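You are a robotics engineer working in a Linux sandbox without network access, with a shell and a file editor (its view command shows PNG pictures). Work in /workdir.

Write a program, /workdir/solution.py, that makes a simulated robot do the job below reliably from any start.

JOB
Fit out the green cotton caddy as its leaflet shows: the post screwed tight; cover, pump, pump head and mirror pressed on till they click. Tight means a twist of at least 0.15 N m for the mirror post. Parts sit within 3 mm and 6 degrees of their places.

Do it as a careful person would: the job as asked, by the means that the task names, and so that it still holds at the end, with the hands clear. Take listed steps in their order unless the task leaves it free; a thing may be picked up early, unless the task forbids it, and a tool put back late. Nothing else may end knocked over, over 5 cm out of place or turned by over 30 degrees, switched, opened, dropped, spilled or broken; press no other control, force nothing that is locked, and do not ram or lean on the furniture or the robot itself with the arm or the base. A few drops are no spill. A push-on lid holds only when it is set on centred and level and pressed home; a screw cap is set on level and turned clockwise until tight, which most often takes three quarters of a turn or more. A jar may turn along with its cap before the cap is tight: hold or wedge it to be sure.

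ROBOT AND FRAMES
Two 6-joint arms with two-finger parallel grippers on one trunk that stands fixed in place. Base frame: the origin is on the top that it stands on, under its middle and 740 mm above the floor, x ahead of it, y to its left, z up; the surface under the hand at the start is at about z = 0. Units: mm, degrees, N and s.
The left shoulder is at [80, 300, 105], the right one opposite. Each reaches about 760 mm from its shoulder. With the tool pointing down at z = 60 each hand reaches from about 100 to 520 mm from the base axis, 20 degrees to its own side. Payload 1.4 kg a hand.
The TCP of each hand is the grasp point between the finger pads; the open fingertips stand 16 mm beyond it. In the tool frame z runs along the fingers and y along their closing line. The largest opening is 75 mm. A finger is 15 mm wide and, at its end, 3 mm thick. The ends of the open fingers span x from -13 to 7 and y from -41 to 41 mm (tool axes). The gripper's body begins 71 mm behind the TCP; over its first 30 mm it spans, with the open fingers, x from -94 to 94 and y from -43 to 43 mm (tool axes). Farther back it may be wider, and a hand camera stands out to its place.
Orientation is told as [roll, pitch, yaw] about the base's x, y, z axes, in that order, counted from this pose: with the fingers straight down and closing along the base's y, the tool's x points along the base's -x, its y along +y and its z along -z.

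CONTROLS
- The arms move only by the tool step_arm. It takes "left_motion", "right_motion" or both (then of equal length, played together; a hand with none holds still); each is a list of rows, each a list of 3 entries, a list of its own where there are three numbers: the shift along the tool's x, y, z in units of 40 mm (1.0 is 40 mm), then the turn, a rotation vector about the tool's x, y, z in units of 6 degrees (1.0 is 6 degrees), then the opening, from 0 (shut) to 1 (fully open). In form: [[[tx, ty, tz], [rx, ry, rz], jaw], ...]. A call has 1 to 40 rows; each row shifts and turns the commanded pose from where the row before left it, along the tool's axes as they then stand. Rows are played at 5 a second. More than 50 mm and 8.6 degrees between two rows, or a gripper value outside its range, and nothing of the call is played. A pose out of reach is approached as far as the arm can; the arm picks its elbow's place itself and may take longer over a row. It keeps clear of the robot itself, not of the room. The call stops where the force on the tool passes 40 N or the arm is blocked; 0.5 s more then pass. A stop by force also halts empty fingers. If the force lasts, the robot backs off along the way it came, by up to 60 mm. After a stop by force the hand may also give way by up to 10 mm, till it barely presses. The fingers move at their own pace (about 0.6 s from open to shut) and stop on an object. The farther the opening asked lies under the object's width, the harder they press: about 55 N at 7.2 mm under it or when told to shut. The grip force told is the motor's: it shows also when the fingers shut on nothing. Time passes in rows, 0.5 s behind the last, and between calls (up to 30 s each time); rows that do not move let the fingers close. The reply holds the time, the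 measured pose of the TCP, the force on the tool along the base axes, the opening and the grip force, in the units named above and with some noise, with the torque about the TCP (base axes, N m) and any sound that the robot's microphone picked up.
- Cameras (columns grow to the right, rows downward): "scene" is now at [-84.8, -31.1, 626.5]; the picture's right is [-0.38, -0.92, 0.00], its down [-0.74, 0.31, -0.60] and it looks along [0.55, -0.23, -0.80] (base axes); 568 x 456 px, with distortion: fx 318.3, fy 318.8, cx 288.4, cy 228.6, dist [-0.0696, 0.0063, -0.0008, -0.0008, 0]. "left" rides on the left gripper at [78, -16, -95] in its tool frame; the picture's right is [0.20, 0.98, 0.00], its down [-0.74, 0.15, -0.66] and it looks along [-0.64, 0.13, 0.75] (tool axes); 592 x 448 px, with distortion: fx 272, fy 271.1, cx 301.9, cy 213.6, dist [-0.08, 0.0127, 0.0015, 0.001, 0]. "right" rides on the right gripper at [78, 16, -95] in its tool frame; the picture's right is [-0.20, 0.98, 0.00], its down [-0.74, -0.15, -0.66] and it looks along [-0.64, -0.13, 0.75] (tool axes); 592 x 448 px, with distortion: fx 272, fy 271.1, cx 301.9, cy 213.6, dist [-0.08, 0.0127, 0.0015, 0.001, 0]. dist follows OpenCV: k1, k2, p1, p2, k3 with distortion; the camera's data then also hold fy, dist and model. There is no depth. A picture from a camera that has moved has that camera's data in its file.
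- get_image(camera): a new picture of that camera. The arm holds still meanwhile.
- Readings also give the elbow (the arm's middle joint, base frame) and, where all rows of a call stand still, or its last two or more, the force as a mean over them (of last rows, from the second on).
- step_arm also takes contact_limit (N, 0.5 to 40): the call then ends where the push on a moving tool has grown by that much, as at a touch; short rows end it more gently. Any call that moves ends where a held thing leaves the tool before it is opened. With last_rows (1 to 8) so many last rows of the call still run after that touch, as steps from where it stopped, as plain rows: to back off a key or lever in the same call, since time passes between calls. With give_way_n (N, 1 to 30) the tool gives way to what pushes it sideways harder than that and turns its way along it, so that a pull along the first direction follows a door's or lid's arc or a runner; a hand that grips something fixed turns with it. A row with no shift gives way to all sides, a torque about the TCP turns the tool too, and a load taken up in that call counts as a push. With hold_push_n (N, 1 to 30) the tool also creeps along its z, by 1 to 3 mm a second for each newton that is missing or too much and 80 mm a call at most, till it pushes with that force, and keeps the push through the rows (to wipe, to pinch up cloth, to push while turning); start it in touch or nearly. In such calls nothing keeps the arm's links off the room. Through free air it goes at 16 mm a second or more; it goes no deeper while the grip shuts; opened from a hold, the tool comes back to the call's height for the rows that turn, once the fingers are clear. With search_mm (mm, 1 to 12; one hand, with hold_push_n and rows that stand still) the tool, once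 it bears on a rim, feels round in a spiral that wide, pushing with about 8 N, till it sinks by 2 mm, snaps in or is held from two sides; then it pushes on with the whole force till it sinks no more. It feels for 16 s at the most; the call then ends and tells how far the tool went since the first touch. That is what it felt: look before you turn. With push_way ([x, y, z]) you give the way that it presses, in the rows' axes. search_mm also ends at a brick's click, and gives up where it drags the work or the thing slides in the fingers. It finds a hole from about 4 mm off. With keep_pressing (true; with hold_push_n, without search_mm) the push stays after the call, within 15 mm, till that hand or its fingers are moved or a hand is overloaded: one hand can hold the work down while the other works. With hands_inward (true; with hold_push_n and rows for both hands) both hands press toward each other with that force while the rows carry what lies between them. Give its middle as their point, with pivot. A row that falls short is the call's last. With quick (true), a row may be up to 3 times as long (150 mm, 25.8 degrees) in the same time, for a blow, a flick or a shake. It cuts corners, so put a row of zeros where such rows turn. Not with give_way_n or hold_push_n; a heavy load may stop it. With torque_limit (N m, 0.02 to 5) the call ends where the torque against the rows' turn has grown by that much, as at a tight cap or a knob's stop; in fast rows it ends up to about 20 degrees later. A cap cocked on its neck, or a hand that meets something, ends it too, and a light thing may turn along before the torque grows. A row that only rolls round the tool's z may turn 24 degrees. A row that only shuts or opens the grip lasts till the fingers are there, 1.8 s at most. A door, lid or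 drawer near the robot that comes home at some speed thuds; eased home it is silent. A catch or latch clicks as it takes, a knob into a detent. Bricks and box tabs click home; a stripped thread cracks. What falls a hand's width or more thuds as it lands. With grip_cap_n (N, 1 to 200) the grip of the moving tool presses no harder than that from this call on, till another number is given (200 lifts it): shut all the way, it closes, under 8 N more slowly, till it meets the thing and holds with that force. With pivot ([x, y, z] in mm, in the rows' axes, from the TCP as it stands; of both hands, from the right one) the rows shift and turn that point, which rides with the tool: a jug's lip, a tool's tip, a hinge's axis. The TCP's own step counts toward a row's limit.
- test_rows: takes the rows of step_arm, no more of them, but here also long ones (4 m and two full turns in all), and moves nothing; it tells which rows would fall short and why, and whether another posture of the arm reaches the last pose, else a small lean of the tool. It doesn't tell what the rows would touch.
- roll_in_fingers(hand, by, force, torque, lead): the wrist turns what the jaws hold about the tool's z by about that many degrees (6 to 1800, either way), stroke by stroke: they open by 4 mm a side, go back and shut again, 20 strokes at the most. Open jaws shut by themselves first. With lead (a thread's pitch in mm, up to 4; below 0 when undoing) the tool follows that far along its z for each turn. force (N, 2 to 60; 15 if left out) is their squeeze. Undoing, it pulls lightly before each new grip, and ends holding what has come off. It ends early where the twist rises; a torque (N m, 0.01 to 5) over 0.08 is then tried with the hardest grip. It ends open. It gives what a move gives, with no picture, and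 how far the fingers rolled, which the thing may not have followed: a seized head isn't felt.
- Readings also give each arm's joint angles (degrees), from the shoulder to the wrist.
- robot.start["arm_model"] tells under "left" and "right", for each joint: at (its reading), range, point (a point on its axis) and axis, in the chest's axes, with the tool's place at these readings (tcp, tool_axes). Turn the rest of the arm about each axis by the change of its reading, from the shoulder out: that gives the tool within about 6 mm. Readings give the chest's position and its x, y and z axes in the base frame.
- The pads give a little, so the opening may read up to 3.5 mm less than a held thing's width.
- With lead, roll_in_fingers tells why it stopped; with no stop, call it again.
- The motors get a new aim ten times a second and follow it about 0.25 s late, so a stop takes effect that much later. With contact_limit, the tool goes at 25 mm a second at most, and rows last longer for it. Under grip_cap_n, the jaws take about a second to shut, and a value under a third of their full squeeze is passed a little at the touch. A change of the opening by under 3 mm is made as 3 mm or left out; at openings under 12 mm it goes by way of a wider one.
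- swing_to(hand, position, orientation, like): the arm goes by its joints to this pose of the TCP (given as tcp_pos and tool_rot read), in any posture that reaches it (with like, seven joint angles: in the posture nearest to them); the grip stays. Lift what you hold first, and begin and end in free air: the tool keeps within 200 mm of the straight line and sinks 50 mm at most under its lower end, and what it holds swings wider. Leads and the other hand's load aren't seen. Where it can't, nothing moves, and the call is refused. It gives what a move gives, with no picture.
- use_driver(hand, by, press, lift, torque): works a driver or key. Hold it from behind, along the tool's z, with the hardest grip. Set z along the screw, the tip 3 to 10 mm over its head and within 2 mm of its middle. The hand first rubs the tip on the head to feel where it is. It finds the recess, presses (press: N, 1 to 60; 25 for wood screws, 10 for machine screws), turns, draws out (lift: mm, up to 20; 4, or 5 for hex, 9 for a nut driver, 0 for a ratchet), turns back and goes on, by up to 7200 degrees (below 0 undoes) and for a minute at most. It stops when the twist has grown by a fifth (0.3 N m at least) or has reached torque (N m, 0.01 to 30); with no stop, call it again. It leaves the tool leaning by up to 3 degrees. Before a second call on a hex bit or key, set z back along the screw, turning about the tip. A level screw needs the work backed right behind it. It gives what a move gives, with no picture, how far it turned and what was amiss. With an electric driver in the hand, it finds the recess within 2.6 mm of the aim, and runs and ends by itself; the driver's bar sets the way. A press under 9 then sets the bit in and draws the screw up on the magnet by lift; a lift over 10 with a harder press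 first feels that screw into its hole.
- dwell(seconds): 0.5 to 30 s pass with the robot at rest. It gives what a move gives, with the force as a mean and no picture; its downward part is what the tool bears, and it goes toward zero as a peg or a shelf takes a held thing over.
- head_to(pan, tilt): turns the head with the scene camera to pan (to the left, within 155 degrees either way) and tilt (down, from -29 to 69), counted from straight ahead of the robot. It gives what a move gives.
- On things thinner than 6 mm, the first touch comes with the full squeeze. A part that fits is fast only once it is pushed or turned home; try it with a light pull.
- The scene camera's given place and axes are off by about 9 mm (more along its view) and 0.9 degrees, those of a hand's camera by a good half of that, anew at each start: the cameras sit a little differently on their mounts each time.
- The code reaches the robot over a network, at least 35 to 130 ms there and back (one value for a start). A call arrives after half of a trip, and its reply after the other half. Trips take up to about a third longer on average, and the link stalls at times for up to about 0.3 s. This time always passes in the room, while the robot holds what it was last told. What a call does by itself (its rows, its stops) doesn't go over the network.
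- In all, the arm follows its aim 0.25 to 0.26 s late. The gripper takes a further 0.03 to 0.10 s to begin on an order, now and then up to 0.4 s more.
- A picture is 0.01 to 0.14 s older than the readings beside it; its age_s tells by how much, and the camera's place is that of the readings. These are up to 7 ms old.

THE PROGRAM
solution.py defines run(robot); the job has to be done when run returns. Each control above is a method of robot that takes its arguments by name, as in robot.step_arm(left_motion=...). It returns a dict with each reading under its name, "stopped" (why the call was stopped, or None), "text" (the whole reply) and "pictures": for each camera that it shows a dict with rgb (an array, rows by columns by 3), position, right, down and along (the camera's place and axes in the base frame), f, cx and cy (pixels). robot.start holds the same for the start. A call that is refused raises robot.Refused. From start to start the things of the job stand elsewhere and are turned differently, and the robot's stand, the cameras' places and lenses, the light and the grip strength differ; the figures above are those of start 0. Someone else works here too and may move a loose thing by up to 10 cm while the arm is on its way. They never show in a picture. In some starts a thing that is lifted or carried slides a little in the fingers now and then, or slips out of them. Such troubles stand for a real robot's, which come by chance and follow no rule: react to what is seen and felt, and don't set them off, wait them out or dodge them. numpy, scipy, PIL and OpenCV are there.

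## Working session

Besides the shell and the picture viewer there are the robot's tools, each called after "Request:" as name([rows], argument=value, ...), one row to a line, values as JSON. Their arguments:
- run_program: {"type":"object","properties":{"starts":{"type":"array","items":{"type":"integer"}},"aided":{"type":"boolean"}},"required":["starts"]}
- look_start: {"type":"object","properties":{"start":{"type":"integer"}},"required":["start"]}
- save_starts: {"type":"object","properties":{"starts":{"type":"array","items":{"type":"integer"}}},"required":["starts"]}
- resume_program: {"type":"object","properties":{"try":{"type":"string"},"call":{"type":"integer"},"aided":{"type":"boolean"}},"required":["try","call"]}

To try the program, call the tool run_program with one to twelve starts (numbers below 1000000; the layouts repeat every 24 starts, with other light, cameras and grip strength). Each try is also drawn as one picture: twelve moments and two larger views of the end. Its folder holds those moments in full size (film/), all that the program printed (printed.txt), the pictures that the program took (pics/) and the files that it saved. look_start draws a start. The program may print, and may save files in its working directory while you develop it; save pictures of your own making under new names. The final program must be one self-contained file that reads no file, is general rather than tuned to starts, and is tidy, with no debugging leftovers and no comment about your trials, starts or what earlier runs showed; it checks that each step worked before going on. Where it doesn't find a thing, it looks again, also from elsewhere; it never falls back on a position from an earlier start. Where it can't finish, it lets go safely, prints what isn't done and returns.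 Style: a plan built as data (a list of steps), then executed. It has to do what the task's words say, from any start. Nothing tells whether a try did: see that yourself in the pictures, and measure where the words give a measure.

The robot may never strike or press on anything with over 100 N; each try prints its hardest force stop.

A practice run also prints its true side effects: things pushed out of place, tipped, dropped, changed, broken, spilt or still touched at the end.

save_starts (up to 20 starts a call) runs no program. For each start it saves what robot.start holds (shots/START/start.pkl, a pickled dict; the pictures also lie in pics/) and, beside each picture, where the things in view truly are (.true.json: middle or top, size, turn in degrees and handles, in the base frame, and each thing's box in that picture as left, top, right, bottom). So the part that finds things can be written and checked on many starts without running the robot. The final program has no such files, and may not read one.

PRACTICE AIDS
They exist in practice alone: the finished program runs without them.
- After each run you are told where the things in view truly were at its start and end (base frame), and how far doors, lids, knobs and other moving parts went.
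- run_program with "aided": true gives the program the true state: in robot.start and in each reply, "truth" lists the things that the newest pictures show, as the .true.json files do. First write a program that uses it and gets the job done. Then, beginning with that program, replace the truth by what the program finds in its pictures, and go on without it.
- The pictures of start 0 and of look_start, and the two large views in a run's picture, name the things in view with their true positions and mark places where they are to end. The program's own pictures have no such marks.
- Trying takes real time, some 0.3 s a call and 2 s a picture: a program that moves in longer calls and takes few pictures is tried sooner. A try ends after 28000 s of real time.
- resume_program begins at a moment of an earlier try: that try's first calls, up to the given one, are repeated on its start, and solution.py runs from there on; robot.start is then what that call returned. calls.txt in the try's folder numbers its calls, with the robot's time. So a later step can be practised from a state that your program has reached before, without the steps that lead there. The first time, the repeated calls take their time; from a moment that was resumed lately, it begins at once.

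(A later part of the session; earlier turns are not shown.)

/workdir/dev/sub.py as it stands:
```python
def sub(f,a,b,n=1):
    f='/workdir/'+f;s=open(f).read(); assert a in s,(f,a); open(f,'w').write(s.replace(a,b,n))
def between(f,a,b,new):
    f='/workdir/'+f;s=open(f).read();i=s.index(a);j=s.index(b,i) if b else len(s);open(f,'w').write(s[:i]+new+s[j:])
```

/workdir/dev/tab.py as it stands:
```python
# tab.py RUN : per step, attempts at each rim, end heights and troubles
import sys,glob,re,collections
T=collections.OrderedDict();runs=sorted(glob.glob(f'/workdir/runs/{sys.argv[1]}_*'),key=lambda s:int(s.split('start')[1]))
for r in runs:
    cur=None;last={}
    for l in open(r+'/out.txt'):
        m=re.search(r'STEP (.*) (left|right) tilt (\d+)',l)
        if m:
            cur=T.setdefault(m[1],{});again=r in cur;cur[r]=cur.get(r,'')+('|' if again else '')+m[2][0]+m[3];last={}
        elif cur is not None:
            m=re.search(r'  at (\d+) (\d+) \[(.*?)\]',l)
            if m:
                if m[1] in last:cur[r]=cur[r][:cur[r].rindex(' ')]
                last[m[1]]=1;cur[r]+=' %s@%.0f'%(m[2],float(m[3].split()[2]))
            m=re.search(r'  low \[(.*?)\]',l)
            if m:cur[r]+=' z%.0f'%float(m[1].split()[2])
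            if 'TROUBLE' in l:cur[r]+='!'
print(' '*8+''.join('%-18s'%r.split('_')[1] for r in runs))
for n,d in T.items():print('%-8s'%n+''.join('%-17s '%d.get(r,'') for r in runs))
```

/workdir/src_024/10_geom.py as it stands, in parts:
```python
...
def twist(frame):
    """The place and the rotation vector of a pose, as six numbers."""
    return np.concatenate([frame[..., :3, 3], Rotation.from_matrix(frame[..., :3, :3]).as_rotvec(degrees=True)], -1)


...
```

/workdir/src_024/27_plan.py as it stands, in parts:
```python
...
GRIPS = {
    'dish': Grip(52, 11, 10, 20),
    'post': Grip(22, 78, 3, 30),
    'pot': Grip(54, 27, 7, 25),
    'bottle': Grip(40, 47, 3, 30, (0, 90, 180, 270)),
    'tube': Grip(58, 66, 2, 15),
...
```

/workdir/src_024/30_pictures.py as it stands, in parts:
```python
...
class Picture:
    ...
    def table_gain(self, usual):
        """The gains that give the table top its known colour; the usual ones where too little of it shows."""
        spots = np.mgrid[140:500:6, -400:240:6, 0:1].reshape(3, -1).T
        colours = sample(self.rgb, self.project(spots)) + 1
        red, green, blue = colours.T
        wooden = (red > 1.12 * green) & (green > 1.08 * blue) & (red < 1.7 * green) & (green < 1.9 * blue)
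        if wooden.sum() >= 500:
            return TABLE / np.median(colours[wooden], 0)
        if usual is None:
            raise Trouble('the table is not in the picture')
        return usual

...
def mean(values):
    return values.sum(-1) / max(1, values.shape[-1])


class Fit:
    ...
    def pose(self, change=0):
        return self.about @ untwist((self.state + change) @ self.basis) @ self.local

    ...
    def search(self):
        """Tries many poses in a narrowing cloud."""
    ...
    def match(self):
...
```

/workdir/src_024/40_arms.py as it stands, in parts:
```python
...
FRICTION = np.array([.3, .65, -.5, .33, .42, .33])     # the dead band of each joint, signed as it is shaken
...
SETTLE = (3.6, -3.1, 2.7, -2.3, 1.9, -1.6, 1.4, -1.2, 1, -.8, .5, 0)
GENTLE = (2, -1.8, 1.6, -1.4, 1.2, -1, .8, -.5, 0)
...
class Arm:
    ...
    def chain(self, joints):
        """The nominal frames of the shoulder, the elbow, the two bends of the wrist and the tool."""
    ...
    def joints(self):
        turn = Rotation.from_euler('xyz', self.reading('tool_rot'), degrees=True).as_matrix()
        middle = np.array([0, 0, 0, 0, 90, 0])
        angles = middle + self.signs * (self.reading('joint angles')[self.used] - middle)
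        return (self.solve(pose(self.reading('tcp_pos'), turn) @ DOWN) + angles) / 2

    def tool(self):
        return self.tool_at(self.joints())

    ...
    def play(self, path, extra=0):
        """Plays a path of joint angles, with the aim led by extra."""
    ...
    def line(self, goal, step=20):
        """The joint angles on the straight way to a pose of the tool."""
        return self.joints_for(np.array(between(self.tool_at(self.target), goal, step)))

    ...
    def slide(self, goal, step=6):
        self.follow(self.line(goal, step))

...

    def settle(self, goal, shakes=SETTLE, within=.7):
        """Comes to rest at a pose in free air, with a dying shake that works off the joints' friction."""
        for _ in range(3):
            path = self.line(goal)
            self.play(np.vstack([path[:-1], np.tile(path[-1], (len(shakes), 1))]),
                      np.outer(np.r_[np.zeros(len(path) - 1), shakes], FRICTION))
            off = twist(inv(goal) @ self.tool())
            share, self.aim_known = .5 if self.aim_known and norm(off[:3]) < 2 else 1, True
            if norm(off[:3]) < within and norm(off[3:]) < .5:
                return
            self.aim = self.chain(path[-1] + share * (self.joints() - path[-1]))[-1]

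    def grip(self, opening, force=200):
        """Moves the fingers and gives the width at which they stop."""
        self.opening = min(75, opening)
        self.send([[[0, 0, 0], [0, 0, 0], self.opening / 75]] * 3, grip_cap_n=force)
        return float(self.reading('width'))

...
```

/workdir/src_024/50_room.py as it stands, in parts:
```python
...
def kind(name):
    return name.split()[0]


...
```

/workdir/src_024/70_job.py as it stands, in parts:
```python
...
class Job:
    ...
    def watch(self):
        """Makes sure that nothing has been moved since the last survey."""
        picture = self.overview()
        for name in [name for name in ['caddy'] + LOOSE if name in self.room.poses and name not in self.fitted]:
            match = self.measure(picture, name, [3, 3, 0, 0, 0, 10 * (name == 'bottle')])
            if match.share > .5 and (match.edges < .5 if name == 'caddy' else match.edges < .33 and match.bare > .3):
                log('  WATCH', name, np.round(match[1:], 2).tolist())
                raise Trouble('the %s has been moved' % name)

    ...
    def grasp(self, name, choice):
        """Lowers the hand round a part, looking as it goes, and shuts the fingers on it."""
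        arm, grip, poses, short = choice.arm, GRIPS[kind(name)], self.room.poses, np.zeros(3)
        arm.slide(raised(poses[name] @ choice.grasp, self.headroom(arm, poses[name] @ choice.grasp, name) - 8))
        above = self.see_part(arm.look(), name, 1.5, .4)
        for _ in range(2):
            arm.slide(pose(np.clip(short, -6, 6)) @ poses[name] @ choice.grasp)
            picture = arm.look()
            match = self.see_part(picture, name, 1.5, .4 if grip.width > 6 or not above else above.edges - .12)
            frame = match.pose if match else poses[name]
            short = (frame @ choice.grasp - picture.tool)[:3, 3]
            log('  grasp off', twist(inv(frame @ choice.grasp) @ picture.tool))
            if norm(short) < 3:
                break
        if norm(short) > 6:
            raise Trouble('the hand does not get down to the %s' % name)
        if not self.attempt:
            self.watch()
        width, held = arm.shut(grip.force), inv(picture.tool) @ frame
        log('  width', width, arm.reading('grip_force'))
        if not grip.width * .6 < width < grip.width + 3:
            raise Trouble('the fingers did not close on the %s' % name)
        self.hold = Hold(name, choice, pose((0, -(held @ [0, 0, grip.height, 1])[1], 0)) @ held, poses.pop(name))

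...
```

View /workdir/v/s.png

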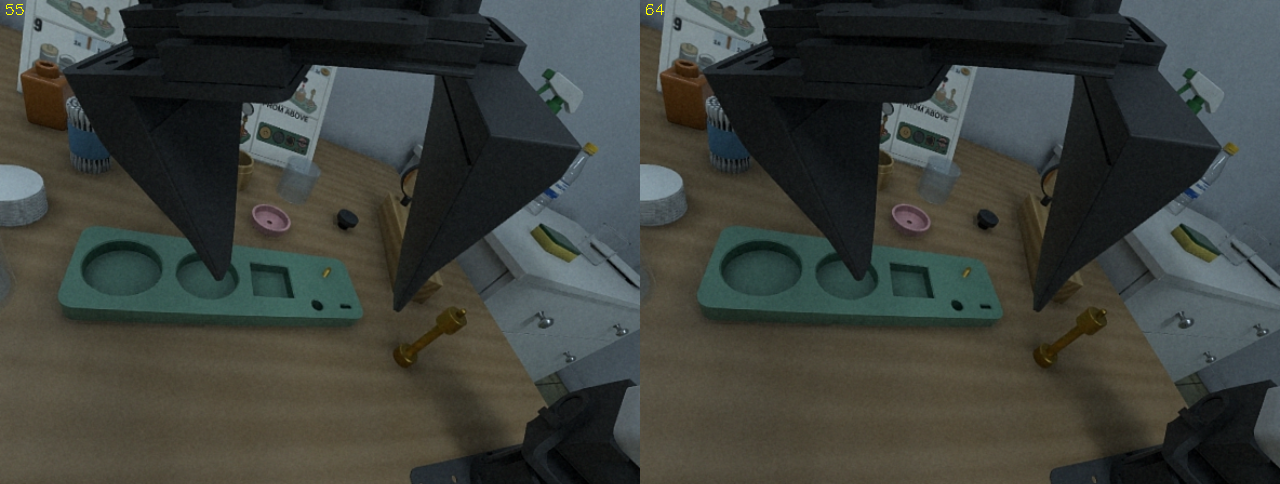

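```bash
cd /workdir; python - <<'E'
exec(open('/workdir/dev/sub.py').read())
sub('src/30_pictures.py',"wooden = (red > 1.12 * green) & (green > 1.08 * blue) & (red < 1.7 * green) & (green < 1.9 * blue)",
 "wooden = (red > .95 * green) & (red > 1.25 * blue) & (red < 1.7 * green) & (green < 1.9 * blue)")
between('src/40_arms.py',"    def settle(self","    def grip(self",'''    def shake(self, goal, shakes=GENTLE):
        """Goes to a pose and ends with a dying shake, which works off the joints' friction."""
        path = self.line(goal)
        self.play(np.vstack([path[:-1], np.tile(path[-1], (len(shakes), 1))]),
                  np.outer(np.r_[np.zeros(len(path) - 1), shakes], FRICTION))

    def settle(self, goal, shakes=SETTLE, within=.7):
        """Comes to rest at a pose in free air; what it then misses the pose by tells where the robot's aim is."""
        for _ in range(3):
            self.shake(goal, shakes)
            off = twist(inv(goal) @ self.tool())
            share, self.aim_known = .5 if self.aim_known and norm(off[:3]) < 2 else 1, True
            if norm(off[:3]) < within and norm(off[3:]) < .5:
                return
            self.aim = self.chain(self.target + share * (self.joints() - self.target))[-1]

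''')
f='src/70_job.py'
sub(f,"arm, grip, poses, short = choice.arm, GRIPS[kind(name)], self.room.poses, np.zeros(3)","arm, grip, poses = choice.arm, GRIPS[kind(name)], self.room.poses")
sub(f,"""        for _ in range(2):
            arm.slide(pose(np.clip(short, -6, 6)) @ poses[name] @ choice.grasp)
""","""        for move in (arm.slide, arm.shake):
            move(poses[name] @ choice.grasp)
""")
sub(f,"""            short = (frame @ choice.grasp - picture.tool)[:3, 3]
""","""            short = norm((frame @ choice.grasp - picture.tool)[:3, 3])
""")
sub(f,"if norm(short) < 3:","if short < 3:")
sub(f,"if norm(short) > 6:","if short > 6:")
sub(f,"match.edges < .33 and match.bare > .3","match.edges < .33 and match.bare > .5")
E
grep -h "grasp off" runs/024_*/out.txt | python -c "
import sys,re,numpy as np
v=np.array([[float(x) for x in re.search(r'\[([^\[]*?)\]\$',l.strip())[1].split()] for l in sys.stdin]);print(len(v),v.mean(0).round(1),v.std(0).round(1),np.percentile(np.linalg.norm(v[:,:3],axis=1),[50,75,90,97]).round(1))"
grep -c SLID runs/024_*/out.txt | tr '\n' ' '; dev/build.sh dev/x3.py; rm -rf runs/00* runs/01[0-8]*
```

```text
213 [ 0.3 -0.2 -0.3  0.   0.1 -0. ] [1.3 1.  2.  0.2 0.3 0.3] [2.1 3.  3.8 5.1]
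runs/024_start24/out.txt:1 runs/024_start25/out.txt:1 runs/024_start26/out.txt:0 runs/024_start27/out.txt:0 runs/024_start28/out.txt:0 runs/024_start29/out.txt:0 runs/024_start30/out.txt:0 runs/024_start31/out.txt:1 runs/024_start32/out.txt:0 runs/024_start33/out.txt:1 runs/024_start34/out.txt:0 runs/024_start35/out.txt:0 
```

Request:
run_program(starts=[34,36,37,38,39,40,41,42,43,48,49,50], aided=true)

```text
start 34: the program ran to its end; ended at 753 s after 417 calls; force stops 0; side effects: none; picture: runs/025_start34/film.png
truly, at the start (base frame, mm): caddy base middle [265.0, -53.0, 16.0], turned -85.0 degrees; ring dish middle [378.0, -96.0, 7.0], turned -89.0 degrees; pad tube middle [226.0, 140.0, 39.0], turned -70.0 degrees; bud pot middle [458.0, -42.0, 20.0], turned -80.0 degrees; toner bottle middle [485.0, 185.0, 35.0], turned -89.0 degrees; cotton pad stack middle [230.0, 244.0, 15.0], turned -82.0 degrees; cotton pad stack middle [318.0, 150.0, 15.0], turned -64.0 degrees; cotton bud bundle middle [413.0, 117.0, 36.0], turned -109.0 degrees; tube lid middle [373.0, 5.0, 14.0], turned -81.0 degrees; face brush middle [364.0, -311.0, 78.0], turned -104.0 degrees; cream spatula middle [412.0, -323.0, 68.0], turned -14.0 degrees; mirror post middle [198.0, -241.0, 49.0], turned -84.0 degrees; toner pump middle [315.0, -300.0, 39.0], turned -104.0 degrees; bud cover middle [468.0, -140.0, 27.0], turned -83.0 degrees; pump head middle [417.0, -220.0, 11.0], turned -79.0 degrees; swivel mirror middle [468.0, -336.0, 84.0], turned -104.0 degrees
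truly, at the end (base frame, mm): caddy base middle [266.0, -53.0, 16.0], turned -85.0 degrees; ring dish middle [286.0, -150.0, 26.0], turned -90.0 degrees; pad tube middle [144.0, 132.0, 29.0], turned -99.0 degrees; bud pot middle [263.0, -25.0, 25.0], turned -60.0 degrees; toner bottle middle [268.0, -87.0, 40.0], turned -175.0 degrees; cotton pad stack middle [230.0, 244.0, 15.0], turned -82.0 degrees; cotton pad stack middle [318.0, 150.0, 15.0], turned -64.0 degrees; cotton bud bundle middle [413.0, 117.0, 36.0], turned -109.0 degrees; tube lid middle [373.0, 5.0, 14.0], turned -81.0 degrees; face brush middle [364.0, -311.0, 78.0], turned -104.0 degrees; cream spatula middle [412.0, -323.0, 68.0], turned -14.0 degrees; mirror post middle [287.0, -151.0, 71.0], turned 34.0 degrees; toner pump middle [315.0, -300.0, 39.0], turned -104.0 degrees; bud cover middle [468.0, -140.0, 27.0], turned -83.0 degrees; pump head middle [417.0, -220.0, 11.0], turned -79.0 degrees; swivel mirror middle [468.0, -336.0, 84.0], turned -104.0 degrees
Trying again: the left arm was stopped on its way.
Trying again: the fingers did not close on the tube.
Trying again: the fingers did not close on the tube.
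Trying again: the tube is not where it was.
Trying again: the fingers did not close on the tube.
Not fitted: tube, pads 1, pads 2, bundle, pump, cover, head, lid, spatula, brush, mirror (the tube is not where it was).

start 36: the program ran to its end; ended at 1070 s after 722 calls; force stops 0; side effects: none; picture: runs/025_start36/film.png
truly, at the start (base frame, mm): caddy base middle [279.0, -57.0, 16.0], turned -97.0 degrees; ring dish middle [452.0, -42.0, 7.0], turned -82.0 degrees; pad tube middle [214.0, 138.0, 39.0], turned -119.0 degrees; bud pot middle [387.0, 45.0, 20.0], turned -90.0 degrees; toner bottle middle [485.0, 163.0, 35.0], turned -71.0 degrees; cotton pad stack middle [226.0, 224.0, 15.0], turned -82.0 degrees; cotton pad stack middle [405.0, 146.0, 15.0], turned -115.0 degrees; cotton bud bundle middle [462.0, 71.0, 36.0], turned -91.0 degrees; tube lid middle [323.0, 136.0, 14.0], turned -88.0 degrees; face brush middle [334.0, -334.0, 78.0], turned -88.0 degrees; cream spatula middle [384.0, -335.0, 68.0], turned 2.0 degrees; mirror post middle [313.0, -254.0, 49.0], turned -68.0 degrees; toner pump middle [284.0, -335.0, 39.0], turned -88.0 degrees; bud cover middle [478.0, -154.0, 27.0], turned -94.0 degrees; pump head middle [473.0, -221.0, 11.0], turned -71.0 degrees; swivel mirror middle [441.0, -331.0, 84.0], turned -88.0 degrees
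truly, at the end (base frame, mm): caddy base middle [279.0, -57.0, 16.0], turned -97.0 degrees; ring dish middle [279.0, -157.0, 26.0], turned -85.0 degrees; pad tube middle [291.0, 39.0, 44.0], turned -121.0 degrees; bud pot middle [283.0, -30.0, 25.0], turned -72.0 degrees; toner bottle middle [274.0, -91.0, 40.0], turned 172.0 degrees; cotton pad stack middle [290.0, 40.0, 24.0], turned -102.0 degrees; cotton pad stack middle [290.0, 40.0, 54.0], turned 177.0 degrees; cotton bud bundle middle [282.0, -29.0, 45.0], turned -117.0 degrees; tube lid middle [290.0, 39.0, 90.0], turned -104.0 degrees; face brush middle [241.0, -132.0, 57.0], turned -40.0 degrees; cream spatula middle [236.0, -166.0, 47.0], turned 82.0 degrees; mirror post middle [279.0, -156.0, 71.0], turned 15.0 degrees; toner pump middle [274.0, -91.0, 58.0], turned -51.0 degrees; bud cover middle [283.0, -30.0, 62.0], turned -48.0 degrees; pump head middle [274.0, -91.0, 94.0], turned -40.0 degrees; swivel mirror middle [279.0, -156.0, 151.0], turned -98.0 degrees
Trying again: the cover has been moved.

start 37: the program ran to its end; ended at 1078 s after 1599 calls; force stops 0; side effects: none; picture: runs/025_start37/film.png
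truly, at the start (base frame, mm): caddy base middle [254.0, -48.0, 16.0], turned -95.0 degrees; ring dish middle [364.0, -109.0, 7.0], turned -61.0 degrees; pad tube middle [286.0, 141.0, 39.0], turned -93.0 degrees; bud pot middle [440.0, 4.0, 20.0], turned -73.0 degrees; toner bottle middle [483.0, 191.0, 35.0], turned -105.0 degrees; cotton pad stack middle [183.0, 217.0, 15.0], turned -90.0 degrees; cotton pad stack middle [363.0, 234.0, 15.0], turned -87.0 degrees; cotton bud bundle middle [494.0, 123.0, 36.0], turned -75.0 degrees; tube lid middle [386.0, 122.0, 14.0], turned -74.0 degrees; face brush middle [382.0, -305.0, 78.0], turned -102.0 degrees; cream spatula middle [435.0, -305.0, 68.0], turned -3.0 degrees; mirror post middle [348.0, -237.0, 49.0], turned -99.0 degrees; toner pump middle [335.0, -300.0, 39.0], turned -93.0 degrees; bud cover middle [458.0, -86.0, 27.0], turned -105.0 degrees; pump head middle [411.0, -185.0, 11.0], turned -94.0 degrees; swivel mirror middle [492.0, -308.0, 84.0], turned -93.0 degrees
truly, at the end (base frame, mm): caddy base middle [254.0, -48.0, 16.0], turned -96.0 degrees; ring dish middle [257.0, -148.0, 26.0], turned -54.0 degrees; pad tube middle [263.0, 48.0, 44.0], turned -109.0 degrees; bud pot middle [257.0, -21.0, 25.0], turned -94.0 degrees; toner bottle middle [250.0, -81.0, 40.0], turned 174.0 degrees; cotton pad stack middle [262.0, 49.0, 54.0], turned -48.0 degrees; cotton pad stack middle [263.0, 48.0, 24.0], turned -127.0 degrees; cotton bud bundle middle [256.0, -20.0, 45.0], turned -113.0 degrees; tube lid middle [263.0, 48.0, 90.0], turned -97.0 degrees; face brush middle [219.0, -124.0, 57.0], turned -50.0 degrees; cream spatula middle [215.0, -158.0, 47.0], turned 84.0 degrees; mirror post middle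 [257.0, -148.0, 71.0], turned -13.0 degrees; toner pump middle [250.0, -81.0, 58.0], turned -28.0 degrees; bud cover middle [257.0, -21.0, 62.0], turned -77.0 degrees; pump head middle [250.0, -81.0, 94.0], turned -62.0 degrees; swivel mirror middle [257.0, -148.0, 151.0], turned -96.0 degrees

start 38: the program ran to its end; ended at 830 s after 571 calls; force stops 0; side effects: none; picture: runs/025_start38/film.png
truly, at the start (base frame, mm): caddy base middle [246.0, -49.0, 16.0], turned -88.0 degrees; ring dish middle [390.0, -130.0, 7.0], turned -84.0 degrees; pad tube middle [287.0, 137.0, 39.0], turned -94.0 degrees; bud pot middle [431.0, 14.0, 20.0], turned -91.0 degrees; toner bottle middle [478.0, 169.0, 35.0], turned -124.0 degrees; cotton pad stack middle [180.0, 242.0, 15.0], turned -61.0 degrees; cotton pad stack middle [279.0, 239.0, 15.0], turned -102.0 degrees; cotton bud bundle middle [483.0, 95.0, 36.0], turned -97.0 degrees; tube lid middle [382.0, 135.0, 14.0], turned -95.0 degrees; face brush middle [275.0, -333.0, 78.0], turned -75.0 degrees; cream spatula middle [323.0, -320.0, 68.0], turned 15.0 degrees; mirror post middle [322.0, -242.0, 49.0], turned -61.0 degrees; toner pump middle [227.0, -346.0, 39.0], turned -75.0 degrees; bud cover middle [475.0, -66.0, 27.0], turned -75.0 degrees; pump head middle [396.0, -209.0, 11.0], turned -57.0 degrees; swivel mirror middle [378.0, -305.0, 84.0], turned -75.0 degrees
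truly, at the end (base frame, mm): caddy base middle [247.0, -49.0, 16.0], turned -88.0 degrees; ring dish middle [263.0, -148.0, 26.0], turned -75.0 degrees; pad tube middle [287.0, 137.0, 39.0], turned -94.0 degrees; bud pot middle [245.0, -20.0, 25.0], turned -115.0 degrees; toner bottle middle [460.0, 123.0, 20.0], turned 22.0 degrees; cotton pad stack middle [180.0, 242.0, 15.0], turned -61.0 degrees; cotton pad stack middle [279.0, 239.0, 15.0], turned -102.0 degrees; cotton bud bundle middle [485.0, 89.0, 36.0], turned -99.0 degrees; tube lid middle [382.0, 135.0, 14.0], turned -95.0 degrees; face brush middle [275.0, -333.0, 78.0], turned -75.0 degrees; cream spatula middle [323.0, -320.0, 68.0], turned 15.0 degrees; mirror post middle [263.0, -147.0, 71.0], turned 21.0 degrees; toner pump middle [227.0, -346.0, 39.0], turned -75.0 degrees; bud cover middle [475.0, -66.0, 27.0], turned -75.0 degrees; pump head middle [396.0, -209.0, 11.0], turned -57.0 degrees; swivel mirror middle [378.0, -305.0, 84.0], turned -75.0 degrees
Trying again: the left arm was stopped on its way.
Trying again: the bottle is not where it was.
Trying again: the bottle is not where it was.
Trying again: the bottle is not to be seen.
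Trying again: the bottle is not to be seen.
Not fitted: bottle, tube, pads 1, pads 2, bundle, pump, cover, head, lid, spatula, brush, mirror (the bottle is not to be seen).

start 39: the program ran to its end; ended at 1140 s after 1052 calls; force stops 0; side effects: none; picture: runs/025_start39/film.png
truly, at the start (base frame, mm): caddy base middle [263.0, -158.0, 16.0], turned -76.0 degrees; ring dish middle [389.0, -177.0, 7.0], turned -70.0 degrees; pad tube middle [192.0, 52.0, 39.0], turned -121.0 degrees; bud pot middle [471.0, -113.0, 20.0], turned -99.0 degrees; toner bottle middle [437.0, 106.0, 35.0], turned -103.0 degrees; cotton pad stack middle [188.0, 143.0, 15.0], turned -65.0 degrees; cotton pad stack middle [293.0, 132.0, 15.0], turned -85.0 degrees; cotton bud bundle middle [473.0, 32.0, 36.0], turned -86.0 degrees; tube lid middle [335.0, 37.0, 14.0], turned -99.0 degrees; cream spatula middle [313.0, -395.0, 68.0], turned 10.0 degrees; mirror post middle [300.0, -327.0, 49.0], turned -90.0 degrees; bud cover middle [459.0, -253.0, 27.0], turned -90.0 degrees; pump head middle [455.0, -332.0, 11.0], turned -112.0 degrees; swivel mirror middle [369.0, -385.0, 84.0], turned -80.0 degrees; drawer divider middle [411.0, 276.0, 17.0], turned -90.0 degrees; drawer divider middle [455.0, 276.0, 17.0], turned -90.0 degrees
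truly, at the end (base frame, mm): caddy base middle [263.0, -158.0, 16.0], turned -76.0 degrees; ring dish middle [299.0, -251.0, 26.0], turned -79.0 degrees; pad tube middle [239.0, -64.0, 44.0], turned -138.0 degrees; bud pot middle [256.0, -131.0, 25.0], turned -84.0 degrees; toner bottle middle [271.0, -192.0, 40.0], turned -166.0 degrees; cotton pad stack middle [240.0, -64.0, 24.0], turned -87.0 degrees; cotton pad stack middle [239.0, -63.0, 54.0], turned -114.0 degrees; cotton bud bundle middle [256.0, -130.0, 45.0], turned -119.0 degrees; tube lid middle [239.0, -63.0, 90.0], turned -120.0 degrees; face brush middle [255.0, -241.0, 57.0], turned 6.0 degrees; cream spatula middle [263.0, -276.0, 47.0], turned -76.0 degrees; mirror post middle [300.0, -251.0, 71.0], turned -19.0 degrees; toner pump middle [271.0, -192.0, 58.0], turned -66.0 degrees; bud cover middle [256.0, -131.0, 62.0], turned -28.0 degrees; pump head middle [271.0, -192.0, 94.0], turned -66.0 degrees; swivel mirror middle [300.0, -251.0, 151.0], turned -76.0 degrees

start 40: the program ran to its end; ended at 1146 s after 1797 calls; force stops 0; side effects: none; picture: runs/025_start40/film.png
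truly, at the start (base frame, mm): caddy base middle [229.0, -49.0, 16.0], turned -111.0 degrees; ring dish middle [385.0, -65.0, 7.0], turned -88.0 degrees; pad tube middle [290.0, 140.0, 39.0], turned -90.0 degrees; bud pot middle [474.0, 0.0, 20.0], turned -101.0 degrees; toner bottle middle [460.0, 173.0, 35.0], turned -124.0 degrees; cotton pad stack middle [207.0, 172.0, 15.0], turned -68.0 degrees; cotton pad stack middle [374.0, 223.0, 15.0], turned -86.0 degrees; cotton bud bundle middle [486.0, 107.0, 36.0], turned -98.0 degrees; tube lid middle [378.0, 107.0, 14.0], turned -85.0 degrees; face brush middle [308.0, -335.0, 78.0], turned -83.0 degrees; cream spatula middle [358.0, -329.0, 68.0], turned 7.0 degrees; mirror post middle [394.0, -240.0, 49.0], turned -117.0 degrees; toner pump middle [258.0, -341.0, 39.0], turned -83.0 degrees; bud cover middle [415.0, -148.0, 27.0], turned -112.0 degrees; pump head middle [460.0, -233.0, 11.0], turned -121.0 degrees; swivel mirror middle [414.0, -322.0, 84.0], turned -83.0 degrees
truly, at the end (base frame, mm): caddy base middle [229.0, -49.0, 16.0], turned -111.0 degrees; ring dish middle [205.0, -146.0, 26.0], turned -90.0 degrees; pad tube middle [263.0, 41.0, 44.0], turned -107.0 degrees; bud pot middle [238.0, -23.0, 25.0], turned -128.0 degrees; toner bottle middle [216.0, -81.0, 40.0], turned 159.0 degrees; cotton pad stack middle [263.0, 41.0, 24.0], turned -63.0 degrees; cotton pad stack middle [263.0, 42.0, 54.0], turned -126.0 degrees; cotton bud bundle middle [237.0, -22.0, 45.0], turned -137.0 degrees; tube lid middle [263.0, 41.0, 90.0], turned -107.0 degrees; face brush middle [174.0, -114.0, 57.0], turned -29.0 degrees; cream spatula middle [162.0, -146.0, 47.0], turned 70.0 degrees; mirror post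 middle [206.0, -147.0, 71.0], turned -20.0 degrees; toner pump middle [216.0, -81.0, 58.0], turned -29.0 degrees; bud cover middle [238.0, -23.0, 62.0], turned -76.0 degrees; pump head middle [216.0, -81.0, 94.0], turned -74.0 degrees; swivel mirror middle [206.0, -147.0, 151.0], turned -111.0 degrees
Trying again: the bottle has been moved.

start 41: the program ran to its end; ended at 1019 s after 672 calls; force stops 0; side effects: none; picture: runs/025_start41/film.png
truly, at the start (base frame, mm): caddy base middle [292.0, -55.0, 16.0], turned -91.0 degrees; ring dish middle [381.0, -76.0, 7.0], turned -83.0 degrees; pad tube middle [189.0, 78.0, 39.0], turned -85.0 degrees; bud pot middle [465.0, -6.0, 20.0], turned -61.0 degrees; toner bottle middle [538.0, 151.0, 35.0], turned -87.0 degrees; cotton pad stack middle [211.0, 262.0, 15.0], turned -58.0 degrees; cotton pad stack middle [456.0, 221.0, 15.0], turned -122.0 degrees; cotton bud bundle middle [475.0, 112.0, 36.0], turned -106.0 degrees; tube lid middle [386.0, 113.0, 14.0], turned -88.0 degrees; face brush middle [365.0, -324.0, 78.0], turned -70.0 degrees; cream spatula middle [412.0, -306.0, 68.0], turned 20.0 degrees; mirror post middle [236.0, -239.0, 49.0], turned -118.0 degrees; toner pump middle [318.0, -341.0, 39.0], turned -70.0 degrees; bud cover middle [479.0, -140.0, 27.0], turned -110.0 degrees; pump head middle [388.0, -181.0, 11.0], turned -108.0 degrees; swivel mirror middle [466.0, -286.0, 84.0], turned -70.0 degrees
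truly, at the end (base frame, mm): caddy base middle [292.0, -56.0, 16.0], turned -91.0 degrees; ring dish middle [302.0, -155.0, 26.0], turned -88.0 degrees; pad tube middle [293.0, 42.0, 44.0], turned -73.0 degrees; bud pot middle [292.0, -28.0, 25.0], turned -80.0 degrees; toner bottle middle [290.0, -90.0, 40.0], turned 178.0 degrees; cotton pad stack middle [293.0, 42.0, 24.0], turned -46.0 degrees; cotton pad stack middle [292.0, 42.0, 54.0], turned -158.0 degrees; cotton bud bundle middle [291.0, -27.0, 45.0], turned -136.0 degrees; tube lid middle [292.0, 41.0, 90.0], turned -107.0 degrees; face brush middle [262.0, -134.0, 57.0], turned -13.0 degrees; cream spatula middle [261.0, -169.0, 47.0], turned 89.0 degrees; mirror post middle [303.0, -155.0, 71.0], turned -41.0 degrees; toner pump middle [290.0, -90.0, 58.0], turned -50.0 degrees; bud cover middle [292.0, -28.0, 62.0], turned -68.0 degrees; pump head middle [290.0, -90.0, 94.0], turned -101.0 degrees; swivel mirror middle [303.0, -155.0, 151.0], turned -91.0 degrees

start 42: the program ran to its end; ended at 1071 s after 1060 calls; force stops 0; side effects: none; picture: runs/025_start42/film.png
truly, at the start (base frame, mm): caddy base middle [260.0, -42.0, 16.0], turned -92.0 degrees; ring dish middle [360.0, -75.0, 7.0], turned -76.0 degrees; pad tube middle [284.0, 148.0, 39.0], turned -92.0 degrees; bud pot middle [424.0, 7.0, 20.0], turned -92.0 degrees; toner bottle middle [454.0, 141.0, 35.0], turned -82.0 degrees; cotton pad stack middle [192.0, 171.0, 15.0], turned -103.0 degrees; cotton pad stack middle [362.0, 194.0, 15.0], turned -72.0 degrees; cotton bud bundle middle [453.0, 72.0, 36.0], turned -92.0 degrees; tube lid middle [371.0, 102.0, 14.0], turned -90.0 degrees; face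 brush middle [334.0, -305.0, 78.0], turned -79.0 degrees; cream spatula middle [384.0, -295.0, 68.0], turned 11.0 degrees; mirror post middle [221.0, -230.0, 49.0], turned -96.0 degrees; toner pump middle [284.0, -315.0, 39.0], turned -79.0 degrees; bud cover middle [452.0, -89.0, 27.0], turned -79.0 degrees; pump head middle [462.0, -206.0, 11.0], turned -69.0 degrees; swivel mirror middle [439.0, -285.0, 84.0], turned -79.0 degrees
truly, at the end (base frame, mm): caddy base middle [261.0, -43.0, 16.0], turned -92.0 degrees; ring dish middle [269.0, -141.0, 26.0], turned -75.0 degrees; pad tube middle [264.0, 54.0, 44.0], turned -109.0 degrees; bud pot middle [262.0, -14.0, 25.0], turned -93.0 degrees; toner bottle middle [259.0, -76.0, 40.0], turned 177.0 degrees; cotton pad stack middle [263.0, 54.0, 54.0], turned -110.0 degrees; cotton pad stack middle [263.0, 54.0, 24.0], turned -104.0 degrees; cotton bud bundle middle [261.0, -13.0, 45.0], turned -120.0 degrees; tube lid middle [263.0, 54.0, 90.0], turned -107.0 degrees; face brush middle [230.0, -120.0, 57.0], turned -32.0 degrees; cream spatula middle [228.0, -155.0, 47.0], turned 87.0 degrees; mirror post middle [270.0, -142.0, 71.0], turned -24.0 degrees; toner pump middle [259.0, -76.0, 58.0], turned -42.0 degrees; bud cover middle [262.0, -14.0, 62.0], turned -52.0 degrees; pump head middle [259.0, -76.0, 94.0], turned -34.0 degrees; swivel mirror middle [270.0, -142.0, 151.0], turned -93.0 degrees
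Trying again: the bottle is not where it was.

start 43: the program ran to its end; ended at 1089 s after 1531 calls; force stops 0; side effects: none; picture: runs/025_start43/film.png
truly, at the start (base frame, mm): caddy base middle [249.0, -47.0, 16.0], turned -84.0 degrees; ring dish middle [355.0, -147.0, 7.0], turned -84.0 degrees; pad tube middle [177.0, 162.0, 39.0], turned -106.0 degrees; bud pot middle [391.0, 54.0, 20.0], turned -83.0 degrees; toner bottle middle [475.0, 211.0, 35.0], turned -92.0 degrees; cotton pad stack middle [278.0, 226.0, 15.0], turned -101.0 degrees; cotton pad stack middle [407.0, 232.0, 15.0], turned -88.0 degrees; cotton bud bundle middle [464.0, 41.0, 36.0], turned -82.0 degrees; tube lid middle [337.0, 143.0, 14.0], turned -96.0 degrees; face brush middle [337.0, -345.0, 78.0], turned -70.0 degrees; cream spatula middle [382.0, -327.0, 68.0], turned 20.0 degrees; mirror post middle [295.0, -247.0, 49.0], turned -87.0 degrees; toner pump middle [290.0, -362.0, 39.0], turned -70.0 degrees; bud cover middle [434.0, -138.0, 27.0], turned -102.0 degrees; pump head middle [382.0, -236.0, 11.0], turned -82.0 degrees; swivel mirror middle [438.0, -310.0, 84.0], turned -70.0 degrees
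truly, at the end (base frame, mm): caddy base middle [249.0, -48.0, 16.0], turned -84.0 degrees; ring dish middle [271.0, -145.0, 26.0], turned -75.0 degrees; pad tube middle [239.0, 49.0, 44.0], turned -112.0 degrees; bud pot middle [246.0, -19.0, 25.0], turned -121.0 degrees; toner bottle middle [252.0, -81.0, 40.0], turned -175.0 degrees; cotton pad stack middle [238.0, 49.0, 54.0], turned -136.0 degrees; cotton pad stack middle [238.0, 49.0, 24.0], turned -135.0 degrees; cotton bud bundle middle [245.0, -19.0, 45.0], turned -108.0 degrees; tube lid middle [238.0, 49.0, 90.0], turned -120.0 degrees; face brush middle [228.0, -129.0, 57.0], turned -1.0 degrees; cream spatula middle [232.0, -164.0, 47.0], turned 96.0 degrees; mirror post middle [272.0, -145.0, 71.0], turned 3.0 degrees; toner pump middle [252.0, -81.0, 58.0], turned -38.0 degrees; bud cover middle [246.0, -19.0, 62.0], turned -55.0 degrees; pump head middle [252.0, -81.0, 94.0], turned -61.0 degrees; swivel mirror middle [272.0, -145.0, 151.0], turned -84.0 degrees
Trying again: the hand does not get down to the bundle.

start 48: the program ran to its end; ended at 1274 s after 1170 calls; force stops 0; side effects: none; picture: runs/025_start48/film.png
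truly, at the start (base frame, mm): caddy base middle [257.0, -157.0, 16.0], turned -101.0 degrees; ring dish middle [370.0, -285.0, 7.0], turned -92.0 degrees; pad tube middle [263.0, 45.0, 39.0], turned -94.0 degrees; bud pot middle [414.0, -132.0, 20.0], turned -55.0 degrees; toner bottle middle [484.0, 115.0, 35.0], turned -83.0 degrees; cotton pad stack middle [222.0, 144.0, 15.0], turned -63.0 degrees; cotton pad stack middle [377.0, 137.0, 15.0], turned -98.0 degrees; cotton bud bundle middle [477.0, -35.0, 36.0], turned -128.0 degrees; tube lid middle [388.0, 21.0, 14.0], turned -83.0 degrees; face brush middle [313.0, -406.0, 78.0], turned -105.0 degrees; cream spatula middle [361.0, -419.0, 68.0], turned -15.0 degrees; mirror post middle [373.0, -213.0, 49.0], turned -81.0 degrees; toner pump middle [264.0, -392.0, 39.0], turned -105.0 degrees; bud cover middle [465.0, -240.0, 27.0], turned -98.0 degrees; pump head middle [479.0, -308.0, 11.0], turned -89.0 degrees; swivel mirror middle [416.0, -434.0, 84.0], turned -105.0 degrees
truly, at the end (base frame, mm): caddy base middle [257.0, -158.0, 16.0], turned -101.0 degrees; ring dish middle [249.0, -257.0, 25.0], turned -37.0 degrees; pad tube middle [276.0, -63.0, 44.0], turned -106.0 degrees; bud pot middle [262.0, -130.0, 25.0], turned -40.0 degrees; toner bottle middle [250.0, -191.0, 40.0], turned 169.0 degrees; cotton pad stack middle [275.0, -61.0, 24.0], turned -81.0 degrees; cotton pad stack middle [275.0, -62.0, 54.0], turned -131.0 degrees; cotton bud bundle middle [261.0, -131.0, 45.0], turned -121.0 degrees; tube lid middle [275.0, -62.0, 90.0], turned -103.0 degrees; face brush middle [313.0, -405.0, 78.0], turned -105.0 degrees; cream spatula middle [383.0, -424.0, 74.0], turned -15.0 degrees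; mirror post middle [250.0, -257.0, 71.0], turned -27.0 degrees; toner pump middle [250.0, -191.0, 58.0], turned -47.0 degrees; bud cover middle [262.0, -130.0, 62.0], turned -66.0 degrees; pump head middle [250.0, -191.0, 94.0], turned -57.0 degrees; swivel mirror middle [416.0, -434.0, 84.0], turned -105.0 degrees
Trying again: the left arm was stopped on its way.
Trying again: the cover has been moved.
Trying again: the spatula does not go in.
Trying again: the fingers did not close on the spatula.
Trying again: the fingers did not close on the spatula.
Trying again: the fingers did not close on the spatula.
Trying again: the fingers did not close on the spatula.
Not fitted: spatula, brush, mirror (the fingers did not close on the spatula).

start 49: the program ran to its end; ended at 1075 s after 859 calls; force stops 0; side effects: none; picture: runs/025_start49/film.png
truly, at the start (base frame, mm): caddy base middle [268.0, -146.0, 16.0], turned -95.0 degrees; ring dish middle [368.0, -337.0, 7.0], turned -83.0 degrees; pad tube middle [293.0, 38.0, 39.0], turned -87.0 degrees; bud pot middle [387.0, -163.0, 20.0], turned -79.0 degrees; toner bottle middle [443.0, 108.0, 35.0], turned -112.0 degrees; cotton pad stack middle [206.0, 106.0, 15.0], turned -102.0 degrees; cotton pad stack middle [362.0, 133.0, 15.0], turned -96.0 degrees; cotton bud bundle middle [467.0, -122.0, 36.0], turned -94.0 degrees; tube lid middle [370.0, 48.0, 14.0], turned -88.0 degrees; cream spatula middle [293.0, -422.0, 68.0], turned -6.0 degrees; mirror post middle [275.0, -341.0, 49.0], turned -83.0 degrees; bud cover middle [398.0, -249.0, 27.0], turned -63.0 degrees; pump head middle [474.0, -347.0, 11.0], turned -97.0 degrees; swivel mirror middle [350.0, -429.0, 84.0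], turned -96.0 degrees; drawer divider middle [411.0, 276.0, 17.0], turned -90.0 degrees; drawer divider middle [455.0, 276.0, 17.0], turned -90.0 degrees
truly, at the end (base frame, mm): caddy base middle [268.0, -146.0, 16.0], turned -95.0 degrees; ring dish middle [272.0, -246.0, 26.0], turned -109.0 degrees; pad tube middle [276.0, -50.0, 44.0], turned -93.0 degrees; bud pot middle [269.0, -118.0, 25.0], turned -62.0 degrees; toner bottle middle [265.0, -179.0, 40.0], turned 175.0 degrees; cotton pad stack middle [277.0, -50.0, 24.0], turned -123.0 degrees; cotton pad stack middle [276.0, -51.0, 54.0], turned -124.0 degrees; cotton bud bundle middle [269.0, -118.0, 45.0], turned -63.0 degrees; tube lid middle [276.0, -50.0, 90.0], turned -107.0 degrees; face brush middle [233.0, -222.0, 57.0], turned -28.0 degrees; cream spatula middle [230.0, -257.0, 47.0], turned 85.0 degrees; mirror post middle [273.0, -246.0, 71.0], turned 0.0 degrees; toner pump middle [265.0, -179.0, 58.0], turned 75.0 degrees; bud cover middle [269.0, -118.0, 62.0], turned -48.0 degrees; pump head middle [265.0, -179.0, 94.0], turned -62.0 degrees; swivel mirror middle [273.0, -246.0, 151.0], turned -95.0 degrees

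start 50: the program ran to its end; ended at 1033 s after 721 calls; force stops 0; side effects: none; picture: runs/025_start50/film.png
truly, at the start (base frame, mm): caddy base middle [281.0, -55.0, 16.0], turned -87.0 degrees; ring dish middle [383.0, -45.0, 7.0], turned -94.0 degrees; pad tube middle [156.0, 36.0, 39.0], turned -68.0 degrees; bud pot middle [296.0, 129.0, 20.0], turned -93.0 degrees; toner bottle middle [532.0, 135.0, 35.0], turned -88.0 degrees; cotton pad stack middle [191.0, 202.0, 15.0], turned -88.0 degrees; cotton pad stack middle [455.0, 211.0, 15.0], turned -106.0 degrees; cotton bud bundle middle [454.0, 141.0, 36.0], turned -96.0 degrees; tube lid middle [392.0, 62.0, 14.0], turned -100.0 degrees; face brush middle [284.0, -344.0, 78.0], turned -99.0 degrees; cream spatula middle [334.0, -352.0, 68.0], turned -9.0 degrees; mirror post middle [182.0, -185.0, 49.0], turned -111.0 degrees; toner pump middle [235.0, -336.0, 39.0], turned -99.0 degrees; bud cover middle [457.0, -151.0, 27.0], turned -102.0 degrees; pump head middle [376.0, -148.0, 11.0], turned -72.0 degrees; swivel mirror middle [390.0, -361.0, 84.0], turned -99.0 degrees
truly, at the end (base frame, mm): caddy base middle [281.0, -55.0, 16.0], turned -87.0 degrees; ring dish middle [299.0, -154.0, 26.0], turned -101.0 degrees; pad tube middle [275.0, 41.0, 44.0], turned -48.0 degrees; bud pot middle [279.0, -28.0, 25.0], turned -113.0 degrees; toner bottle middle [282.0, -90.0, 40.0], turned -178.0 degrees; cotton pad stack middle [275.0, 41.0, 24.0], turned -147.0 degrees; cotton pad stack middle [276.0, 40.0, 54.0], turned 170.0 degrees; cotton bud bundle middle [279.0, -28.0, 45.0], turned -130.0 degrees; tube lid middle [275.0, 41.0, 90.0], turned -115.0 degrees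; face brush middle [257.0, -136.0, 57.0], turned -33.0 degrees; cream spatula middle [258.0, -170.0, 47.0], turned 93.0 degrees; mirror post middle [299.0, -154.0, 71.0], turned -66.0 degrees; toner pump middle [282.0, -90.0, 58.0], turned -44.0 degrees; bud cover middle [279.0, -28.0, 62.0], turned -57.0 degrees; pump head middle [282.0, -90.0, 94.0], turned -83.0 degrees; swivel mirror middle [299.0, -154.0, 151.0], turned -87.0 degrees
```

```bash
cd /workdir; python dev/tab.py 025 | cut -c1-230; for s in 34 38 48; do echo == $s; grep -B5 -m1 "left the tool" runs/025_start$s/out.txt | cut -c1-200; grep -A4 -m1 "left the tool" runs/025_start$s/out.txt | tail -4| cut -c1-200; done; grep -B5 TROUBLE runs/025_start43/out.txt | cut -c1-200
```

```text
        start34           start36           start37           start38           start39           start40           start41           start42           start43           start48           start49           start50           
dish    r10 1@8 z1        r10 1@6 z-0       r5 1@6 z1         r5 1@5 z-0        r5 1@6 z-0        r5 1@5 z0         r5 1@5 z-1        r10 1@4 z-1       r10 1@6 z-1       r5 1@6 z-1        r0 1@5 z0         r5 1@6 z-0        
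post    r0 2@3 z3         r0 1@4 z4         r0 1@4 z4         r0 1@4 z4         r0 1@4 z4         r0 1@4 z4         r0 2@3 z3         r0 3@3 z3         r0 1@4 z4         r0 1@5 z5         r0 1@5 z4         r0 1@5 z4         
pot     r10 1@7 z-0       r10 1@8 z-0       l10 1@7 z0        l5 1@7 z0         r5 1@7 z1         l20 2@5 z-0       r15 1@8 z-0       r10 1@6 z0        l5 1@6 z-0        r5 1@6 z0         r5 1@8 z-1        l5 1@6 z0         
bottle  l15 1@7 z2        l15 1@5 z-2       l20 1@4 z-0       l15!|l20!|l30!!!! l25 1@2 z-1       l15!|l20 1@5 z-0  l20 1@8 z-1       l20!|l20 1@5 z-0  l15 1@6 z-1       l25!|l30 1@9 z0   l25 1@4 z-1       l15 1@5 z-0       
tube    l10!|r10!|r10!|r10!|r5!|r20! l10 1@6 z0        l10 1@6 z-0                         r10 1@8 z0        l10 1@3 z-0       l10 1@7 z0        l10 1@5 z-0       l5 1@5 z1         r10 1@5 z0        l10 1@6 z0        l10 1@5 z0   
pads 1                    l5 1@68           l5 1@68                             r5 1@68           l5 1@67           l5 1@69           l5 1@66           l5 1@66           l10 1@69          r5 1@67           l5 1@66           
pads 2                    l5 1@37           l5 1@37                             l10 1@34          l5 1@40           l5 1@38           l5 1@40           l5 1@38           l10 1@35          l10 1@40          l0 1@40           
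bundle                    l10!|l10 1@29 z-0 l10 1@30 z-1                        l15 1@26 z-0      l15 1@29 z0       l10 1@29 z-0      l10 1@29 z-1      l10!|l10 1@29 z0  r15 1@30 z1       r10 1@30 z1       l10 1@27 z-1      
pump                      r15 1@46 1@6 z0   r15 1@46 1@5 z0                     r15 1@45 1@8 z-1  r15 1@44 2@3 z-0  r15 1@44 1@4 z1   r15 1@46 1@6 z0   r15 1@44 1@4 z1   r15 1@47 1@6 z-0  r0 1@46 1@6 z-0   r30 1@48 1@7 z0   
cover                     r10 1@40 1@5 z0   r10 1@41 1@4 z0                     r10 1@40 1@3 z-1  r10 1@40 1@3 z-0  r10 1@38 1@2 z0   r10 1@38 1@2 z-1  r10 1@40 1@3 z-0  r10!|r15 1@41 1@7 z0 r10 1@40 1@5 z-1  r10 1@40 1@6 z0   
head                      r10 1@5 z-0       r10 1@6 z-0                         r10 1@6 z-1       r10 1@6 z-0       r10 1@6 z-1       r10 1@5 z-1       r5 1@5 z-1        r10 3@6 z0        r10 1@6 z-0       r5 1@6 z-1        
lid                       l5 1@-1 z-1       l5 1@0 z0                           l10 1@-1 z-1      l5 1@0 z-1        l5 1@1 z-1        l5 1@-0 z-1       l5 1@-0 z0        l10 1@0 z-0       l10 1@0 z-0       l5 1@-0 z-0       
spatula                   r10 1@9 z2        r10 1@9 z1                          r5 1@10 z-1       r10 1@11 z0       r10 1@6 z1        r10 1@7 z-1       r10 2@8 z-2       r10 16@15!|r15!|r10!|r10!|r5!|r20! r10 1@9 z-0       r10 1@1
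brush                     r10 1@10 z2       r10 1@8 z0                          r10 1@12 z-1      r10 1@9 z0        r10 1@7 z1        r10 1@7 z0        r10 1@8 z1                          r10 1@11 z-0      r10 1@11 z1       
mirror                    r10 1@5 z2        r10 1@4 z2                          r10 1@6 z2        r16 1@6 z2        r10 1@3 z1        r15 1@3 z1        r10 1@2 z1                          r10 1@4 z2        r10 1@5 z1        
== 34
[298 583]   part tube [-1.3 -0.5  0.2  0.   0.   0. ] [0.75, 0.9, 0.04, 221.0, 1.0]
[300 585]   part tube [ 0.1 -0.5  0.6  0.   0.   0. ] [0.77, 0.88, 0.04, 257.0, 1.0]
[300 585]   grasp off [ 0.1  0.5 -0.6 -0.  -0.1  0.1]
[303 590]   width 57.4 13.5
[305 591]   held [ 0.6 -0.1  0.7 -0.  -0.2 -0. ] [0.8, 0.93] wide [ 0.5 -0.1  0.8 -0.  -0.2 -0. ] 0.8 57.4
[306 593]    SAYS step_arm stopped in row 5 (left hand): the held thing left the tool; the commanded pose is now the measured one stopped in row 5 (left hand): the held thing left the tool; the comman
[306 593] TROUBLE the left arm was stopped on its way
[317 610] SURVEY missing [] cadd 0 leaf -1 rack -1 pump 1 brus 2 spat 2 mirr 3 dish 2 post 1 pot 1 bott 1 tube 657 pads 1 pads 1 bund 1 cove 2 head 4 lid 2 cup -1
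[317 610] STEP tube right tilt 10 cost 2.7
[321 621]   part tube [-12.4   4.5   0.1   0.    0.    0. ] [0.37, 1.0, 0.0, 202.0, 1.0]
== 38
[269 561]   part bottle [ 0.3  0.5 -0.2  0.   0.   0.1] [0.47, 0.89, 0.02, 240.0, 1.0]
[271 563]   part bottle [ 0.9 -0.3 -0.   0.   0.   1.9] [0.39, 0.8, 0.04, 280.0, 1.0]
[271 563]   grasp off [-0.1 -0.2 -2.   0.  -0.1 -0. ]
[274 567]   width 39.4 29.3
[276 568]   held [ 0.3 -0.   1.1  0.8 -2.7  0.5] [0.41, 0.82] wide [-1.1 -0.1  3.3  0.6 -3.3  0.4] 0.46 39.4
[278 572]    SAYS step_arm stopped in row 6 (left hand): the held thing left the tool; the commanded pose is now the measured one stopped in row 6 (left hand): the held thing left the tool; the comman
[278 572] TROUBLE the left arm was stopped on its way
[284 583]    TRUTH cotton bud bundle [483.0, 95.0, 36.0] -> [485.0, 89.0, 36.0] yaw -99.0 tilt 0
[284 583] SURVEY missing [] cadd 0 leaf -1 rack -1 pump 4 brus 2 spat 2 mirr 3 dish 1 post 1 pot 1 bott 14 tube 4 pads 0 pads 1 bund 3 cove 3 head 3 lid 2 cup -1
[284 583] STEP bottle left tilt 20 cost 5.2
== 48
[269 556]   part bottle [ 0.1 -0.1 -0.1  0.   0.  -0.6] [0.43, 0.87, 0.03, 254.0, 1.0]
[271 558]   part bottle [ 1.7  0.9 -0.7  0.   0.  -2.1] [0.45, 0.83, 0.06, 287.0, 1.0]
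[271 558]   grasp off [-0.7 -1.4 -1.4 -1.   0.3 -2. ]
[274 562]   width 39.7 26.1
[276 563]   held [1.2 0.5 0.5 0.7 1.2 0.3] [0.53, 0.84] wide [1.5 0.6 0.3 0.6 1.5 0.3] 0.54 39.7
[277 566]    SAYS step_arm stopped in row 2 (left hand): the held thing left the tool; the commanded pose is now the measured one stopped in row 2 (left hand): the held thing left the tool; the comman
[277 566] TROUBLE the left arm was stopped on its way
[283 578] SURVEY missing [] cadd 0 leaf -1 rack -1 pump 3 brus 5 spat 5 mirr 5 dish 2 post 1 pot 1 bott 3 tube 2 pads 2 pads 1 bund 3 cove 3 head 4 lid 1 cup -1
[283 578] STEP bottle left tilt 30 cost 5.5
[287 593]   part pads 2 [0. 0. 0. 0. 0. 0.] [0.0, 0.0, 0.0, 0.0, 0.0]
[378 708]   part bundle [ 0.2 -0.4  0.3  0.   0.   0. ] [0.51, 0.72, 0.0, 230.0, 1.0]
[380 710]   part bundle [-0.7  0.2  0.3  0.   0.   0. ] [0.49, 0.68, 0.0, 262.0, 1.0]
[380 710]   grasp off [ 1.9 -0.2  2.9 -0.1  0.4  0. ]
[382 713]   part bundle [-0.3 -0.1  0.3  0.   0.   0. ] [0.5, 0.65, 0.0, 265.0, 1.0]
[382 713]   grasp off [ 3.7  0.3  5.2 -0.1  0.8  0.1]
[382 713] TROUBLE the hand does not get down to the bundle
```

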